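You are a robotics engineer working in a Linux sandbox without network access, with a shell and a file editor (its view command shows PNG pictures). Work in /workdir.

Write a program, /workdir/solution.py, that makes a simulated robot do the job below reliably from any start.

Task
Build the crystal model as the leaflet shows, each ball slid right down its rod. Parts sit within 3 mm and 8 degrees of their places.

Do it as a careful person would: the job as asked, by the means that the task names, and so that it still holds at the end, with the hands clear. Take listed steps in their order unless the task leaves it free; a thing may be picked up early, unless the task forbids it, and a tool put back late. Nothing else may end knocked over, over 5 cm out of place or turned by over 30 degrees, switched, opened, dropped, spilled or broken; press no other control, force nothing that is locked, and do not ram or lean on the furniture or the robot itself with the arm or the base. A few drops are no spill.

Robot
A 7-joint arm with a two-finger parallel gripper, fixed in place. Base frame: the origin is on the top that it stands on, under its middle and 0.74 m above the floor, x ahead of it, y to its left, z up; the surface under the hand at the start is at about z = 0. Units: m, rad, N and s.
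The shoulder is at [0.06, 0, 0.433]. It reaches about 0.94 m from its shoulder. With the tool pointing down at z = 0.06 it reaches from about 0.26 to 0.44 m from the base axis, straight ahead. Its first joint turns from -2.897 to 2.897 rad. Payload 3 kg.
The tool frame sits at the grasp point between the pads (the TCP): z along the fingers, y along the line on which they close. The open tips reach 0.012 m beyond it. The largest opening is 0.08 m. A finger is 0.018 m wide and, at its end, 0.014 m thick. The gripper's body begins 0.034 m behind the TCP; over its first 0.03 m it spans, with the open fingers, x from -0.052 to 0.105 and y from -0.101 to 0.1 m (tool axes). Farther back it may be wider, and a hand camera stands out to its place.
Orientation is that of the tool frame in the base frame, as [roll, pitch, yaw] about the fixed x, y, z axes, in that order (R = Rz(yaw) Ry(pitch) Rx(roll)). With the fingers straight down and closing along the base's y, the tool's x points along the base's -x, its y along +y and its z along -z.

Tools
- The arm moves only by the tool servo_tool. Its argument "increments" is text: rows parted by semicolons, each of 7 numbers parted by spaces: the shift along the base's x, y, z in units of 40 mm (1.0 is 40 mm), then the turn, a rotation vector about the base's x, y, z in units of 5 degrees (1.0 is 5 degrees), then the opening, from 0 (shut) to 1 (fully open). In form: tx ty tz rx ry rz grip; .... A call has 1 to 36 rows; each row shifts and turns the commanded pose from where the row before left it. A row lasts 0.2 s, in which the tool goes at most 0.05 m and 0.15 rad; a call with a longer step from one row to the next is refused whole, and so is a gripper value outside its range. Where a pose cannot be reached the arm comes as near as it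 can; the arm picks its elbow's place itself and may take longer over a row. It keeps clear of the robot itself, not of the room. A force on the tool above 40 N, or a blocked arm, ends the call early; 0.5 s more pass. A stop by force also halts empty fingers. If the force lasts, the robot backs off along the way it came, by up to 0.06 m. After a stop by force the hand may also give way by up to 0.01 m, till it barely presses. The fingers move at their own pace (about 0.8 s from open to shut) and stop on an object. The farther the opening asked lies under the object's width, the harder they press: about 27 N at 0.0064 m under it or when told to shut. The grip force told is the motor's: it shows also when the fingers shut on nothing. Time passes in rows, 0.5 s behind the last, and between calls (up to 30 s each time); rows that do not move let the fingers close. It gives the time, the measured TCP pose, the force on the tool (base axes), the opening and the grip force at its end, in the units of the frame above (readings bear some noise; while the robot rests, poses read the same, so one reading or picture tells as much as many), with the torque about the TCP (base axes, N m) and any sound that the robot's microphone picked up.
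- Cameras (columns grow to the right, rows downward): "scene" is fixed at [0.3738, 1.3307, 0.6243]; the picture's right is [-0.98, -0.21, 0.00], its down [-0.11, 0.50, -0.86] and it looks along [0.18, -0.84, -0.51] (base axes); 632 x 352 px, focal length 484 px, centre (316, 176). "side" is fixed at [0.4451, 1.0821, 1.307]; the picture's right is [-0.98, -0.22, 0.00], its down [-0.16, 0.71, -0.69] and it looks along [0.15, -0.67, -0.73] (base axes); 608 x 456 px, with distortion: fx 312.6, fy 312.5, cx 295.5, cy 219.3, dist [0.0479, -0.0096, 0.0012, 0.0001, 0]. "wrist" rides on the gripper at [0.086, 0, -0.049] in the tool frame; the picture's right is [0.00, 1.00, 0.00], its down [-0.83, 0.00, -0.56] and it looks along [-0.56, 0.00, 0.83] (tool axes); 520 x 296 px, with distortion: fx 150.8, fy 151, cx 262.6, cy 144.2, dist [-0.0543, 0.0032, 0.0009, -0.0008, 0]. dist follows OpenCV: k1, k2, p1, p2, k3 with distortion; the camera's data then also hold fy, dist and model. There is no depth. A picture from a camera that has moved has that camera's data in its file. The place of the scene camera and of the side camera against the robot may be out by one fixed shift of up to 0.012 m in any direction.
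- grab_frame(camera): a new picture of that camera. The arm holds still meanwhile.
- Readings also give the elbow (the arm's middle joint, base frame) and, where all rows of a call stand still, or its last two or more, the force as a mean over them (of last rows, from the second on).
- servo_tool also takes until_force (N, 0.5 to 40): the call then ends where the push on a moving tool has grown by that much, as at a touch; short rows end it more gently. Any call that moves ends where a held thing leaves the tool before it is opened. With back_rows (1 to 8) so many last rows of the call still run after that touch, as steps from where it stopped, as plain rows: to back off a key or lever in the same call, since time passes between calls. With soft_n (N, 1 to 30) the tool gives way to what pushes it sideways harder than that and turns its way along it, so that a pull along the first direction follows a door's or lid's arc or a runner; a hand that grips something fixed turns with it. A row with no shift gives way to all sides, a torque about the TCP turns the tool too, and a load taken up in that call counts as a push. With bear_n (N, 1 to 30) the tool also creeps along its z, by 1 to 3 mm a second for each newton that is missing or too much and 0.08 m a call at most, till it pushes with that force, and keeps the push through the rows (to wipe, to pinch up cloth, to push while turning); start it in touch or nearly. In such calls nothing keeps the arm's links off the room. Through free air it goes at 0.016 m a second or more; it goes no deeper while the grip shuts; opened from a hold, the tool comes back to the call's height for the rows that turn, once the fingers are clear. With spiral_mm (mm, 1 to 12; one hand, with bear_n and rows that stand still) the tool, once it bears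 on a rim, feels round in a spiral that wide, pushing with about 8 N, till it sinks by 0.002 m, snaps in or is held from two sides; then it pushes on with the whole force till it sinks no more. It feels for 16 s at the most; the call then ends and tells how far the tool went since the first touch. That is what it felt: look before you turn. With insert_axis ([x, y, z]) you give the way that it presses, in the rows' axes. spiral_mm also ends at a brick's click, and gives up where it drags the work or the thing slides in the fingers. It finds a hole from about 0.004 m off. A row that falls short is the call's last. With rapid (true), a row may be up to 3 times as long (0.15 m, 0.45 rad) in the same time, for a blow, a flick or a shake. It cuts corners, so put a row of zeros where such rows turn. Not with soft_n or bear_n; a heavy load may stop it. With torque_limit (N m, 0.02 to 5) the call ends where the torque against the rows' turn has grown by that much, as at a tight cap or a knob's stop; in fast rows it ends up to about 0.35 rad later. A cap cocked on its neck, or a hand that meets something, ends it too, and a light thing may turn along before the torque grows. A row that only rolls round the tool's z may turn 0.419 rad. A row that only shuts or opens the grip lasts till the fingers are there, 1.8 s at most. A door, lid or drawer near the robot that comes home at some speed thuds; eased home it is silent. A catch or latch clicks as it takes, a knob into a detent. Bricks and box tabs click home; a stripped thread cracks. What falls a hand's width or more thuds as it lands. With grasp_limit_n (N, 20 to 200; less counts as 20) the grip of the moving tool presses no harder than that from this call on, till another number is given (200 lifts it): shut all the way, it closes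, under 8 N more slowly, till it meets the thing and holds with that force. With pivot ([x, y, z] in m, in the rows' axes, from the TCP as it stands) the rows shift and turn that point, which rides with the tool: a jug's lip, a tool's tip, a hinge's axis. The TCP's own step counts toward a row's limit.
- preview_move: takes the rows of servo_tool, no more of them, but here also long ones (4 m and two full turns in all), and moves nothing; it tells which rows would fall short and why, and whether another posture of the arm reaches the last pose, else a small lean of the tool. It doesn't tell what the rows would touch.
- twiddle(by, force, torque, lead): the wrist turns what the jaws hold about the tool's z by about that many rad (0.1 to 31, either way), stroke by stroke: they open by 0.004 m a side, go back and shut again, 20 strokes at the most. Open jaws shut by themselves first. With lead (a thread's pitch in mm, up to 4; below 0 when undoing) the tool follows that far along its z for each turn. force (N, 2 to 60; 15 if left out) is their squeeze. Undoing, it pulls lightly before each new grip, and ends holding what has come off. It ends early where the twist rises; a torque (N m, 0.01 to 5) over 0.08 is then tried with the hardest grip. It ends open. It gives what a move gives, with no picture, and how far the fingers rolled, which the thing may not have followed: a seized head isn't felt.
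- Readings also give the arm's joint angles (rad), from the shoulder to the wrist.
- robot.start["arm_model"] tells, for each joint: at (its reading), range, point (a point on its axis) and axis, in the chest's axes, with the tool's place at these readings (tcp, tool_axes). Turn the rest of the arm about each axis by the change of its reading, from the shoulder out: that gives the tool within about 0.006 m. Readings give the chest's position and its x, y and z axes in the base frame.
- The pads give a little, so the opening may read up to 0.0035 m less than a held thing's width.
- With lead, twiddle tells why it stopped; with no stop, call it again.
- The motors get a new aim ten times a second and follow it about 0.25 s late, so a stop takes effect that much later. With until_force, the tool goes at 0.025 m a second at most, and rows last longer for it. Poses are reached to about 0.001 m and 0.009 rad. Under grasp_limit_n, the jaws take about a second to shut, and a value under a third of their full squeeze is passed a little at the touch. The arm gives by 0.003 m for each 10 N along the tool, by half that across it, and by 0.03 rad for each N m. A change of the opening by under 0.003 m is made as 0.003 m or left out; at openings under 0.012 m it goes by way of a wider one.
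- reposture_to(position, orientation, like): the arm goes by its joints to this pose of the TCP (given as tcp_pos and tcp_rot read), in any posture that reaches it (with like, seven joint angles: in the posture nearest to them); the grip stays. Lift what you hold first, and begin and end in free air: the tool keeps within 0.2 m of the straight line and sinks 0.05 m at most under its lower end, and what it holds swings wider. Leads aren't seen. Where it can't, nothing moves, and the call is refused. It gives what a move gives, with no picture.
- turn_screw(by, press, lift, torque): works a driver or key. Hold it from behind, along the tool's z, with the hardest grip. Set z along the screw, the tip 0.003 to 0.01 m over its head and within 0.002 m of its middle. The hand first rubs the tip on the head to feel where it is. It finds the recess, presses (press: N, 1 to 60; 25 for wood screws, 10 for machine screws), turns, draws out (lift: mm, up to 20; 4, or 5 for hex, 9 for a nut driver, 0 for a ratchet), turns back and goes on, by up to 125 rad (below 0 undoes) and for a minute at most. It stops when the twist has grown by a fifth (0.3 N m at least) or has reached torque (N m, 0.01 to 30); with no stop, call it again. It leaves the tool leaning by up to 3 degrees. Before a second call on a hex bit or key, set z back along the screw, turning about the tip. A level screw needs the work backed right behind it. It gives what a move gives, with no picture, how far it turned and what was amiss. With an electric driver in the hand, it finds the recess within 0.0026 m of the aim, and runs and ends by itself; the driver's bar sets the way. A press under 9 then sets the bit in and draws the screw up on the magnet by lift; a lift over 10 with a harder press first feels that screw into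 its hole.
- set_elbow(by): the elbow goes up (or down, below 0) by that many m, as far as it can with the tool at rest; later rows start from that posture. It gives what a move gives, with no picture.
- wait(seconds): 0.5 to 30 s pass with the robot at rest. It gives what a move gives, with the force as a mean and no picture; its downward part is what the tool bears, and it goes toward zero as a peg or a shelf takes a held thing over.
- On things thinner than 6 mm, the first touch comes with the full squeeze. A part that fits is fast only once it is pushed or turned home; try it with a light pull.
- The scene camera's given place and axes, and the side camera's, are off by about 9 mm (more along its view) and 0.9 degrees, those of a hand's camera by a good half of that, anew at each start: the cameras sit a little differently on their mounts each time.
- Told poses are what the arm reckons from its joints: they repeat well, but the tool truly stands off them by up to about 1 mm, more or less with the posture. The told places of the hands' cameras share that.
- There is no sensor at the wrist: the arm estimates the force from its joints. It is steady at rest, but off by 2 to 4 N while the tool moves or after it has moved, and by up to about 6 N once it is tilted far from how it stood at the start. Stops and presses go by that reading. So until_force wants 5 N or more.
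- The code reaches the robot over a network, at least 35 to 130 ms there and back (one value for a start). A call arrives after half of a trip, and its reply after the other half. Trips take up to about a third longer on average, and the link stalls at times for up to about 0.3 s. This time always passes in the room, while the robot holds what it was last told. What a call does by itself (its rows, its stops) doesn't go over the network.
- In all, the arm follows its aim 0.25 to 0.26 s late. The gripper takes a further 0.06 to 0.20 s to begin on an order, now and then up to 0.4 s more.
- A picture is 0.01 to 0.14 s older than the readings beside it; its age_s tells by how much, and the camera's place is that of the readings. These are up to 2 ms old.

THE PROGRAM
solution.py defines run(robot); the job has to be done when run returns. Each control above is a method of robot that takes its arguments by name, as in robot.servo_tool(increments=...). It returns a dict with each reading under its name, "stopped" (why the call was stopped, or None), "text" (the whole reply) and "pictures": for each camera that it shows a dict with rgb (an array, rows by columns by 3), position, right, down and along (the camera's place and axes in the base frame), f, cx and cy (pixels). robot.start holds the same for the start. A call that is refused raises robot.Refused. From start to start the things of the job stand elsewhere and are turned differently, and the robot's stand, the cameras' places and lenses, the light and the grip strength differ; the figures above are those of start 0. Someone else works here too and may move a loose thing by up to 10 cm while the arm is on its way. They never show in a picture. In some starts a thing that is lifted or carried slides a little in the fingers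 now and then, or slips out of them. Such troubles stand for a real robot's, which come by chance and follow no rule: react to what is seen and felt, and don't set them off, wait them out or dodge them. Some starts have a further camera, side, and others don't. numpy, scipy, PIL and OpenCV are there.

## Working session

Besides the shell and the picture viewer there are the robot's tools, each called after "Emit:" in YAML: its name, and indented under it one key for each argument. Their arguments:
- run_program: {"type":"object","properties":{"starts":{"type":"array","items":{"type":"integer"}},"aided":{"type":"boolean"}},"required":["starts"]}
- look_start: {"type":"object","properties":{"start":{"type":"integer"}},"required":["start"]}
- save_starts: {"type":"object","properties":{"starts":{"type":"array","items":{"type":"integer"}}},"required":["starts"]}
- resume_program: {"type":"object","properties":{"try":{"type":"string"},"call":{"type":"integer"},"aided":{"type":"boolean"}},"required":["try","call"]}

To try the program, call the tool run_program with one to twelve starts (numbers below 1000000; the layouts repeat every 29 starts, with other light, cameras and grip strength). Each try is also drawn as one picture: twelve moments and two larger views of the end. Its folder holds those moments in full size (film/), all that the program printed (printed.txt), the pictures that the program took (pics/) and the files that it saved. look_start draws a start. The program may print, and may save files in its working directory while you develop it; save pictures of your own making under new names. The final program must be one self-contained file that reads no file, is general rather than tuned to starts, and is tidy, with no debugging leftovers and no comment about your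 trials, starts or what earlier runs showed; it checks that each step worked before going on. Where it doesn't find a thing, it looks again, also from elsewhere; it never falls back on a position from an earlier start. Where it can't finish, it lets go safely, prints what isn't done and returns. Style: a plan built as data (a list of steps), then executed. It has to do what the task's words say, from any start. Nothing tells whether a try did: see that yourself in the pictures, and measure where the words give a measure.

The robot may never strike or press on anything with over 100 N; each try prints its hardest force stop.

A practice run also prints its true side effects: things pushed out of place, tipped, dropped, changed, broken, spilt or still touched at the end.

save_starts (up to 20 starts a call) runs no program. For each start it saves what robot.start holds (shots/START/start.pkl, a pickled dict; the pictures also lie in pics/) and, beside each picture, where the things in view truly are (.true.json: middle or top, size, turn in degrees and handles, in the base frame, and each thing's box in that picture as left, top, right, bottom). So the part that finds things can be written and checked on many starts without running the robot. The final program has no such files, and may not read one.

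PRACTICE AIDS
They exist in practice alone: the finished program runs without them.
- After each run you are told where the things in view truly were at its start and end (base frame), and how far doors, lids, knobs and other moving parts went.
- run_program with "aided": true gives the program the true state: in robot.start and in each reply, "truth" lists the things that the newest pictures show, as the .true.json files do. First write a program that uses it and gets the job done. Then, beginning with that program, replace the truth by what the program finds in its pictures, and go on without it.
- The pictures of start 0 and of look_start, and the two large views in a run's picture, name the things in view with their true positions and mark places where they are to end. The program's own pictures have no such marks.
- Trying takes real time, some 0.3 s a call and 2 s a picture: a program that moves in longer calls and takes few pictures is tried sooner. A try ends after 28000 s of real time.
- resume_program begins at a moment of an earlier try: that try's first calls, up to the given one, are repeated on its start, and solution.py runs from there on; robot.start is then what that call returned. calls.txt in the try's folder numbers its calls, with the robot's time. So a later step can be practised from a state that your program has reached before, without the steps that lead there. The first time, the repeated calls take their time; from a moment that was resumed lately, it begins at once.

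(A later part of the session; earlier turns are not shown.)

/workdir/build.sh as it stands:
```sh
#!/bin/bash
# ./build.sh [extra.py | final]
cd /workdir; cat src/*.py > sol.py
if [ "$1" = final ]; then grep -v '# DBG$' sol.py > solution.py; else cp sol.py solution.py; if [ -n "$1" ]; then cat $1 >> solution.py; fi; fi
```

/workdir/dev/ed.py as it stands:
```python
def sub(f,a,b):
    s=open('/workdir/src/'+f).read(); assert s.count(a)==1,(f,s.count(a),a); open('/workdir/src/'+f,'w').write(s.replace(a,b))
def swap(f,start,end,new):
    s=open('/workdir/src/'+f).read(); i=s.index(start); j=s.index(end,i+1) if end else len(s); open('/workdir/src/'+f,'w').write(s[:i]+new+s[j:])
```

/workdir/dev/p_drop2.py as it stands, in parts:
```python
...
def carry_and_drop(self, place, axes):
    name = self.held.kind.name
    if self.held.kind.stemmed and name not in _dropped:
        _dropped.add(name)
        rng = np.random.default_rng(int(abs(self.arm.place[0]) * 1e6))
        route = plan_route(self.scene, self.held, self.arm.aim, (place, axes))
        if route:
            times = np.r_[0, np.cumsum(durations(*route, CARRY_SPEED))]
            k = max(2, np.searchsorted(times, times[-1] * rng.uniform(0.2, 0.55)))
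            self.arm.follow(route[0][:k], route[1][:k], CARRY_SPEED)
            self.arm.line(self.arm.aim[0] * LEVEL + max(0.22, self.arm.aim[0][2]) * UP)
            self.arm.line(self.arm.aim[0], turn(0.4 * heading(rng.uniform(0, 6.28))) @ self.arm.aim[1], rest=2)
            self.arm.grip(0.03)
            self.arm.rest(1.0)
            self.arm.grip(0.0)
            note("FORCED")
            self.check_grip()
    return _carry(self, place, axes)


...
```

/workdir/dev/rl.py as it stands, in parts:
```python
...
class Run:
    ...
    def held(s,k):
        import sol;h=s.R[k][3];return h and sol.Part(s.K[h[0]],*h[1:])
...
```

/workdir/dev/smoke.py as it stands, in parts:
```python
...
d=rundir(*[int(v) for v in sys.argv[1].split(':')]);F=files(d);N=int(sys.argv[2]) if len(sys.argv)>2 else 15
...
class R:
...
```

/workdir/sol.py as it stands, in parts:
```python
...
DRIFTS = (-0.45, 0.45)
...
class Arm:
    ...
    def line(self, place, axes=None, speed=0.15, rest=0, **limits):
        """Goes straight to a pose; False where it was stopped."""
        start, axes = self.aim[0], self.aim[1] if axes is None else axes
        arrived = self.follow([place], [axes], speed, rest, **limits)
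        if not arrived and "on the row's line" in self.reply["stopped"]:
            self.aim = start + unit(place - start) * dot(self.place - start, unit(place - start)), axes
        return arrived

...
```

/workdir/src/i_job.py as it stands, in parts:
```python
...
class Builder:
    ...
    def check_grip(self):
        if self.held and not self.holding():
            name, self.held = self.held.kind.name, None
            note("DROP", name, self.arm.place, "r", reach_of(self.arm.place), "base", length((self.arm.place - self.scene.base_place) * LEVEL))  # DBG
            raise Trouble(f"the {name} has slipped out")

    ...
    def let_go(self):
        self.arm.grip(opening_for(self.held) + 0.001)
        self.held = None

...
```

```bash
cd /workdir && for s in 9 11 13 14 17 20; do echo == $s; grep -n "TROUBLE\|DROP\|^shift\|^survey\|LEANT\|inspect\|  put\|slid" $(ls -d runs/*_start$s | tail -1)/notes.txt | sed 's/survey \[.*\] /survey /' | cut -c1-180; done
```

```text
== 9
25:survey tllllrrrprpprpr 2 # 13
34:DROP long-stemmed green ball [ 0.501 -0.365  0.22 ] r 0.572 base 0.128
35:TROUBLE the long-stemmed green ball has slipped out None 0.000 75.700 # 15
60:survey ltllrrrl?prprprp 2 # 26
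119:  inspect long-stemmed green ball [ 0.5171 -0.3003  0.018 ] [ 0.9711 -0.1464  0.1885] true err [0.5 0.1 2.3] tilt 82 # 49
120:shift long-stemmed green ball [ 0.5171 -0.3003  0.018 ] [ 0.9711 -0.1464  0.1885] 0.000 0.354 [ 0.6616 -0.1589  0.    ] [19. 19.]
127:   put [ 0.6327 -0.1845  0.018 ] [0.7399 0.6465 0.1861] true err [  2.2  -1.6 -23.8] tilt 82 [-1.  -0.4  0.3] # 53
131:  inspect long-stemmed green ball [ 0.6367 -0.1808  0.0181] [ 0.7281  0.6761 -0.1127] true err [0.7 0.2 0.8] tilt 97 # 58
132:shift long-stemmed green ball [ 0.6367 -0.1808  0.0181] [ 0.7281  0.6761 -0.1127] 0.000 0.894 [ 0.6296 -0.1909  0.    ] [-1. -1.]
139:   put [ 0.6017 -0.2174  0.0196] [ 0.7282  0.6762 -0.1118] true err [  0.8  -1.4 -24.7] tilt 97 [-1.   1.4  0.8] # 62
143:  inspect long-stemmed green ball [ 0.6022 -0.2153  0.018 ] [ 0.7103  0.6964 -0.1018] true err [0.6 0.5 1.1] tilt 97 # 67
144:shift long-stemmed green ball [ 0.6022 -0.2153  0.018 ] [ 0.7103  0.6964 -0.1018] 0.082 0.800 [ 0.4376 -0.4149  0.    ] [ 39.     -56.8443]
153:   put [ 0.437  -0.4152  0.0191] [-0.0031  0.0018  1.    ] true err [ -2.1  -0.1 -23.4] tilt 1 [-0.7  0.2 -1.1] # 71
155:  inspect long-stemmed green ball [ 0.4398 -0.416   0.0177] [0. 0. 1.] true err [ 0.8 -0.   1.2] tilt 0 # 76
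== 11
25:survey lllltrrprr?rrppp 2 # 13
34:DROP long-stemmed green ball [ 0.7061 -0.0847  0.2354] r 0.652 base 0.091
35:TROUBLE the long-stemmed green ball has slipped out None 0.000 71.500 # 15
60:survey llltrr?rprprl?prp 2 # 26
119:  inspect long-stemmed green ball [ 0.7557 -0.1004  0.0174] [ 0.9313  0.3484 -0.1065] true err [0.5 0.  0.3] tilt 97 # 49
120:shift long-stemmed green ball [ 0.7557 -0.1004  0.0174] [ 0.9313  0.3484 -0.1065] 0.000 -0.447 [0.592 0.257 0.   ] [9. 9.]
122:slide [-0.0381  0.022   0.    ] 0.005 [2.1 0.1 1.9]
123:  slid [-0.0382  0.0219  0.0073] 0.005 [  1.    0.2 -14.8] None
124:TROUBLE the long-stemmed green ball lay too close to the base None 0.020 261.000 # 50
148:survey trrprr?pppl?rrt? 2 # 61
152:  inspect long-stemmed green ball [ 0.7557 -0.1006  0.0172] [ 0.9256  0.3591 -0.1198] true err [ 0.3  0.2 -0.4] tilt 97 # 66
153:shift long-stemmed green ball [ 0.7557 -0.1006  0.0172] [ 0.9256  0.3591 -0.1198] 0.000 -0.316 [0.56  0.289 0.   ] [-16. -16.]
160:   put [0.5243 0.2751 0.0194] [ 0.9256  0.3591 -0.1198] true err [  2.   -1.1 -25.2] tilt 97 [ 1.6 -0.3  0.3] # 70
164:  inspect long-stemmed green ball [0.5242 0.2749 0.0171] [ 0.9031  0.4127 -0.119 ] true err [-0.   0.8 -0.5] tilt 97 # 75
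165:shift long-stemmed green ball [0.5242 0.2749 0.0171] [ 0.9031  0.4127 -0.119 ] 0.000 0.909 [0.528 0.289 0.   ] [4. 4.]
172:   put [0.5056 0.32   0.0177] [ 0.5635 -0.8175 -0.1186] true err [  0.3   1.6 -23.9] tilt 97 [ 1.3 -0.2  1.3] # 79
176:  inspect long-stemmed green ball [0.5049 0.3211 0.0173] [ 0.5434 -0.8301 -0.1247] true err [-0.1  0.1 -0.5] tilt 97 # 84
177:shift long-stemmed green ball [0.5049 0.3211 0.0173] [ 0.5434 -0.8301 -0.1247] 0.062 0.7169165818241203 [0.528 0.289 0.   ] [ 44.     -53.1624]
185:   put [0.5271 0.2864 0.0175] [-0.0028  0.0022  1.    ] true err [ -1.   -0.5 -25. ] tilt 0 [ 2.7  0.4 -1.3] # 88
187:  inspect long-stemmed green ball [0.527  0.2869 0.0166] [0. 0. 1.] true err [-0.   0.9  0.1] tilt 0 # 93
== 13
26:survey ltlllprrrrrrppp? 2 # 13
35:DROP long-stemmed green ball [0.5473 0.3604 0.2198] r 0.606 base 0.147
36:TROUBLE the long-stemmed green ball has slipped out None 0.000 78.800 # 15
62:survey llltprrrprrrpp?l? 2 # 26
70:DROP long-stemmed green ball [0.5808 0.3507 0.1503] r 0.628 base 0.175
71:TROUBLE the long-stemmed green ball has slipped out stopped in row 6: the held thing left the tool; the commanded pose is now the measured one 0.000 141.000 # 28
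99:survey lltrrprpprrrl?l?p? 2 # 39
140:  inspect long-stemmed green ball [0.5734 0.3124 0.0178] [-0.8001 -0.5867 -0.125 ] true err [0.6 0.8 0. ] tilt 97 # 56
141:shift long-stemmed green ball [0.5734 0.3124 0.0178] [-0.8001 -0.5867 -0.125 ] 0.000 -0.028 [0.2252 0.6041 0.    ] [4. 4.]
148:DROP long-stemmed green ball [0.2019 0.635  0.0893] r 0.651 base 0.306
149:TROUBLE the long-stemmed green ball has slipped out stopped in row 10: the held thing left the tool; the commanded pose is now the measured one 0.000 332.300 # 59
175:survey trprrpp?l?prrrl? 2 # 70
179:  inspect long-stemmed green ball [0.1947 0.605  0.0178] [ 0.6074 -0.7851 -0.1213] true err [0.1 0.7 0.2] tilt 97 # 75
180:shift long-stemmed green ball [0.1947 0.605  0.0178] [ 0.6074 -0.7851 -0.1213] 0.000 -0.022 [0.2252 0.6681 0.    ] [-1. -1.]
184:DROP long-stemmed green ball [0.1953 0.6054 0.0431] r 0.620 base 0.299
185:TROUBLE the long-stemmed green ball has slipped out None 0.028 456.800 # 77
186:TROUBLE the way up was blocked stopped in row 1: the held thing left the tool; the commanded pose is now the measured one 0.000 457.500 # 77
212:survey trrprpp?rpl?rrl? 2 # 88
216:  inspect long-stemmed green ball [0.1987 0.6071 0.0179] [ 0.69   -0.7171 -0.0985] true err [-0.7  0.5  1.1] tilt 97 # 93
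217:shift long-stemmed green ball [0.1987 0.6071 0.0179] [ 0.69   -0.7171 -0.0985] 0.000 -0.071 [0.3212 0.5721 0.    ] [-1. -1.]
223:   put [0.3509 0.5508 0.0184] [-0.8042  0.5864 -0.097 ] true err [ -0.    0.4 -24.3] tilt 97 [-1.3  0.6  1.2] # 97
227:  inspect long-stemmed green ball [0.3479 0.545  0.0177] [-0.7913  0.605  -0.0878] true err [-0.6  0.3  1.3] tilt 97 # 102
228:shift long-stemmed green ball [0.3479 0.545  0.0177] [-0.7913  0.605  -0.0878] 0.000 0.635 [0.2892 0.5081 0.    ] [29. 29.]
234:DROP long-stemmed green ball [0.3451 0.545  0.0988] r 0.615 base 0.138
235:TROUBLE the long-stemmed green ball has slipped out stopped in row 4: the held thing left the tool; the commanded pose is now the measured one 0.000 663.400 # 104
261:survey trprl?rprp?prrl? 2 # 115
265:  inspect long-stemmed green ball [0.3039 0.5519 0.0178] [-0.8042  0.5818 -0.1214] true err [-0.1  0.3  0.1] tilt 97 # 120
266:shift long-stemmed green ball [0.3039 0.5519 0.0178] [-0.8042  0.5818 -0.1214] 0.000 -0.018 [0.1932 0.6361 0.    ] [-1. -1.]
273:   put [0.1639 0.6593 0.0184] [ 0.8021 -0.5846 -0.1222] true err [ -0.2   1.8 -25.3] tilt 97 [1.4 0.5 0.5] # 124
277:  inspect long-stemmed green ball [0.1636 0.6582 0.0178] [ 0.7926 -0.6023 -0.0945] true err [-0.9  1.   1.1] tilt 97 # 129
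278:shift long-stemmed green ball [0.1636 0.6582 0.0178] [ 0.7926 -0.6023 -0.0945] 0.072 0.800 [0.1612 0.6041 0.    ] [ 39.     -56.4241]
286:   put [0.16   0.6031 0.0175] [0.0025 0.0006 1.    ] true err [  0.1   2.1 -23. ] tilt 1 [ 2.7 -1.6  2.7] # 133
288:  inspect long-stemmed green ball [0.1606 0.6028 0.0173] [0. 0. 1.] true err [-0.4  0.8  0.8] tilt 0 # 138
310:  inspect long-stemmed green ball [0.4752 0.3146 0.0175] [-0.8742  0.4799 -0.0744] true err [-0.5  1.1  1.6] tilt 97 # 149
311:shift long-stemmed green ball [0.4752 0.3146 0.0175] [-0.8742  0.4799 -0.0744] 0.000 -0.342 [0.5772 0.3161 0.    ] [9. 9.]
313:slide [0.022  0.0381 0.    ] 0.005 [ 1.4 -0.9  1.2]
314:  slid [0.0132 0.0231 0.0022] 0.005 [ 2.8  2.3 -7.1] stopped in row 9: the force on the tool changed by as much as was asked; the commanded pose now lies on the row's line, as 
315:TROUBLE the long-stemmed green ball lay too close to the base None 0.020 1027.100 # 150
338:survey trrprp?prprrl? 2 # 161
342:  inspect long-stemmed green ball [0.4752 0.3145 0.0177] [-0.8698  0.4866 -0.0823] true err [-0.2  1.2  1.5] tilt 97 # 166
343:shift long-stemmed green ball [0.4752 0.3145 0.0177] [-0.8698  0.4866 -0.0823] 0.000 -0.218 [0.2892 0.5081 0.    ] [-11. -11.]
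349:   put [0.3147 0.4794 0.0183] [-0.6515  0.754  -0.0839] true err [ -0.4   1.4 -23. ] tilt 97 [ 0.6  0.7 -0.2] # 170
353:  inspect long-stemmed green ball [0.3153 0.4787 0.0177] [-0.6657  0.7383 -0.1084] true err [-0.4  1.2  0.5] tilt 97 # 175
354:shift long-stemmed green ball [0.3153 0.4787 0.0177] [-0.6657  0.7383 -0.1084] 0.082 0.800 [0.1932 0.5721 0.    ] [ 39.     -57.2205]
363:   put [0.1935 0.5712 0.0173] [-0.0004  0.0031  1.    ] true err [ -0.5   1.3 -24.2] tilt 1 [ 3.3 -1.5  1. ] # 179
365:  inspect long-stemmed green ball [0.1937 0.5708 0.0173] [0. 0. 1.] true err [-0.3  0.8  0.8] tilt 0 # 184
== 14
25:survey tllllrrrr?r?pprpp 2 # 13
34:DROP long-stemmed green ball [0.657  0.2799 0.2301] r 0.659 base 0.251
35:TROUBLE the long-stemmed green ball has slipped out None 0.000 80.000 # 15
60:survey lltlrrpprpr?l?rrp 2 # 26
121:  inspect long-stemmed green ball [0.659  0.243  0.0176] [-0.3366 -0.9362 -0.1011] true err [ 0.  -2.   0.7] tilt 97 # 49
122:shift long-stemmed green ball [0.659  0.243  0.0176] [-0.3366 -0.9362 -0.1011] 0.000 -0.510 [0.2729 0.5852 0.    ] [19. 19.]
128:DROP long-stemmed green ball [0.6589 0.2445 0.114 ] r 0.647 base 0.278
129:TROUBLE the long-stemmed green ball has slipped out stopped in row 4: the held thing left the tool; the commanded pose is now the measured one 0.000 280.800 # 51
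151:survey trrpppprr?rrl? 2 # 62
155:  inspect long-stemmed green ball [0.7282 0.1939 0.0176] [-0.6527 -0.7483 -0.1188] true err [ 0.1 -1.9  0. ] tilt 97 # 67
156:shift long-stemmed green ball [0.7282 0.1939 0.0176] [-0.6527 -0.7483 -0.1188] 0.000 -0.398 [0.3049 0.5532 0.    ] [9. 9.]
162:DROP long-stemmed green ball [0.6348 0.2347 0.2003] r 0.621 base 0.270
163:TROUBLE the long-stemmed green ball has slipped out stopped in row 12: the held thing left the tool; the commanded pose is now the measured one 0.000 403.700 # 69
185:survey trrppr?prl?rpr 2 # 80
189:  inspect long-stemmed green ball [0.7683 0.1995 0.0175] [ 0.9773  0.1736 -0.1213] true err [ 0.9 -1.8  0.8] tilt 97 # 85
190:shift long-stemmed green ball [0.7683 0.1995 0.0175] [ 0.9773  0.1736 -0.1213] 0.000 -0.212 [0.1769 0.6492 0.    ] [-1. -1.]
197:   put [0.1403 0.6545 0.0181] [ 0.9778 -0.1685 -0.1245] true err [  1.9  -4.  -22.7] tilt 99 [ 0.1 -0.4  2.2] # 89
201:  inspect long-stemmed green ball [0.1408 0.6533 0.0176] [ 0.9909 -0.0824 -0.1063] true err [ 1.  -0.9  0.6] tilt 97 # 94
202:shift long-stemmed green ball [0.1408 0.6533 0.0176] [ 0.9909 -0.0824 -0.1063] 0.000 0.684 [0.1769 0.6492 0.    ] [-21. -21.]
208:   put [0.1406 0.658  0.0194] [ 0.9622 -0.2508 -0.1063] true err [  0.7  -2.6 -24.7] tilt 97 [0.1 2.2 2. ] # 98
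212:  inspect long-stemmed green ball [0.1415 0.6583 0.0174] [ 0.9687 -0.2301 -0.0929] true err [ 0.8 -0.6  0.8] tilt 97 # 103
213:shift long-stemmed green ball [0.1415 0.6583 0.0174] [ 0.9687 -0.2301 -0.0929] 0.062 0.39778370736166835 [0.1769 0.6172 0.    ] [ 39.     -56.3311]
221:   put [0.1751 0.6168 0.0198] [-0.0028 -0.0002  1.    ] true err [  2.   -1.2 -25.7] tilt 1 [-0.2  4.2  2.6] # 107
223:  inspect long-stemmed green ball [0.1752 0.6178 0.0172] [0. 0. 1.] true err [ 1.2 -0.2  0.7] tilt 0 # 112
== 17
24:survey llllrrprpprrpr 2 # 13
33:DROP long-stemmed green ball [0.7349 0.2508 0.2207] r 0.720 base 0.338
34:TROUBLE the long-stemmed green ball has slipped out None 0.000 74.600 # 15
59:survey llltrrprrprpr?pl? 2 # 26
120:  inspect long-stemmed green ball [0.7571 0.2665 0.0268] [ 0.4378 -0.8716 -0.2207] true err [ 0.9 -1.   1.3] tilt 102 # 49
121:shift long-stemmed green ball [0.7571 0.2665 0.0268] [ 0.4378 -0.8716 -0.2207] 0.062 0.777 [0.1496 0.6185 0.    ] [4. 4.]
129:   put [0.1142 0.6337 0.0271] [ 0.8963 -0.3875 -0.2158] true err [  1.7  -0.2 -26.2] tilt 101 [-1.9 -0.9  4.9] # 53
133:  inspect long-stemmed green ball [0.1216 0.6311 0.0183] [ 0.9083 -0.403  -0.112 ] true err [0.6 0.6 1. ] tilt 97 # 58
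134:shift long-stemmed green ball [0.1216 0.6311 0.0183] [ 0.9083 -0.403  -0.112 ] 0.082 0.800 [0.2136 0.5545 0.    ] [ 39.     -57.4296]
142:   put [0.2138 0.5532 0.0181] [-0.0018 -0.001   1.    ] true err [  0.8  -0.9 -23.4] tilt 0 [-0.1  0.4  3.3] # 62
144:  inspect long-stemmed green ball [0.2145 0.5547 0.0179] [0. 0. 1.] true err [0.5 0.7 1.4] tilt 0 # 67
== 20
24:survey lltllprrrrrppr?p 2 # 12
33:DROP long-stemmed green ball [ 0.6427 -0.1108  0.2203] r 0.593 base 0.125
34:TROUBLE the long-stemmed green ball has slipped out None 0.000 69.400 # 14
59:survey llltrrprrprpr?l?p 2 # 25
119:  inspect long-stemmed green ball [ 0.7361 -0.1255  0.0194] [-0.2145  0.9638  0.1586] true err [-0.2  0.6 -0.5] tilt 80 # 48
120:shift long-stemmed green ball [ 0.7361 -0.1255  0.0194] [-0.2145  0.9638  0.1586] 0.000 0.250 [0.592  0.2307 0.    ] [4. 4.]
126:   put [0.5964 0.2676 0.0174] [-0.1273 -0.9791  0.1586] true err [ -0.5  -1.1 -26.5] tilt 79 [-0.6  0.5  1.3] # 52
130:  inspect long-stemmed green ball [0.5995 0.2597 0.0173] [-0.0728 -0.9905 -0.1165] true err [-0.3 -0.4 -0.2] tilt 97 # 57
131:shift long-stemmed green ball [0.5995 0.2597 0.0173] [-0.0728 -0.9905 -0.1165] 0.000 0.522 [0.56   0.2627 0.    ] [4. 4.]
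138:   put [0.5563 0.3009 0.0183] [ 0.1    -0.9884 -0.1139] true err [  0.1  -1.1 -26.1] tilt 96 [0.2 0.7 0.6] # 61
142:  inspect long-stemmed green ball [0.5618 0.3042 0.0171] [ 0.0677 -0.9907 -0.1176] true err [-0.6  0.1 -0.4] tilt 97 # 66
143:shift long-stemmed green ball [0.5618 0.3042 0.0171] [ 0.0677 -0.9907 -0.1176] 0.072 0.6443527287433269 [0.56   0.2627 0.    ] [ 39.     -57.7565]
151:   put [0.5607 0.2626 0.0179] [-0.001  -0.0004  1.    ] true err [ -0.4   0.6 -24.6] tilt 0 [-2.   0.9 -0.1] # 70
153:  inspect long-stemmed green ball [0.5613 0.262  0.0168] [0. 0. 1.] true err [ 0.3 -0.   0.3] tilt 0 # 75
```

```bash
cd /workdir && python3 - <<'EOF'
import sys;sys.path.insert(0,'dev')
from ed import *
sub('i_job.py','''            name, self.held = self.held.kind.name, None
''','''            name = self.held.kind.name
            self.let_go()
''')
EOF
./build.sh; python3 dev/smoke.py 19:0 6 2>&1 | tail -3
cat > dev/judge.py <<'EOF'
"""judge.py < pasted 'truly, at the end' line: distances of parts from their places"""
import sys,re,numpy as np
def judge(line):
    T=[(m[1].strip(),np.array(eval(m[2])),float(m[3])) for m in re.finditer(r'([a-z\- ]+) middle (\[.*?\]), turned (-?[\d.]+)',line.split('m):')[1])]
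    b=[t for t in T if t[0].endswith('model base')][0];a=np.radians(b[2]);R=np.array([[np.cos(a),np.sin(a)],[-np.sin(a),np.cos(a)]]);p=.055
    C=[(p,p),(p,-p),(-p,p),(-p,-p)]
    W={'red ball':[(0,0,.038),(0,0,.148),(p,0,.093),(-p,0,.093),(0,p,.093),(0,-p,.093)],'two-stemmed blue ball':[(0,0,.093)],'long-stemmed green ball':[(*c,.076) for c in C],'plain green ball':[(*c,.148) for c in C]}
    worst=0;n=0
    for name,c,_ in T:
        if name in W:
            q=np.r_[R@(c-b[1])[:2],c[2]];worst=max(worst,min(np.linalg.norm(q-w) for w in W[name]));n+=1
    return n,round(worst*1000,1)
if __name__=='__main__':
    for l in sys.stdin:
        if 'at the end' in l: print(judge(l))
EOF
ls runs/033_start20; cat runs/033_start20/printed.txt
```

```text
smoke ok
calls.txt
film
film.png
looks.pkl
notes.txt
pics
printed.txt
solution.py
Trouble: the long-stemmed green ball has slipped out.
The model is built.
```

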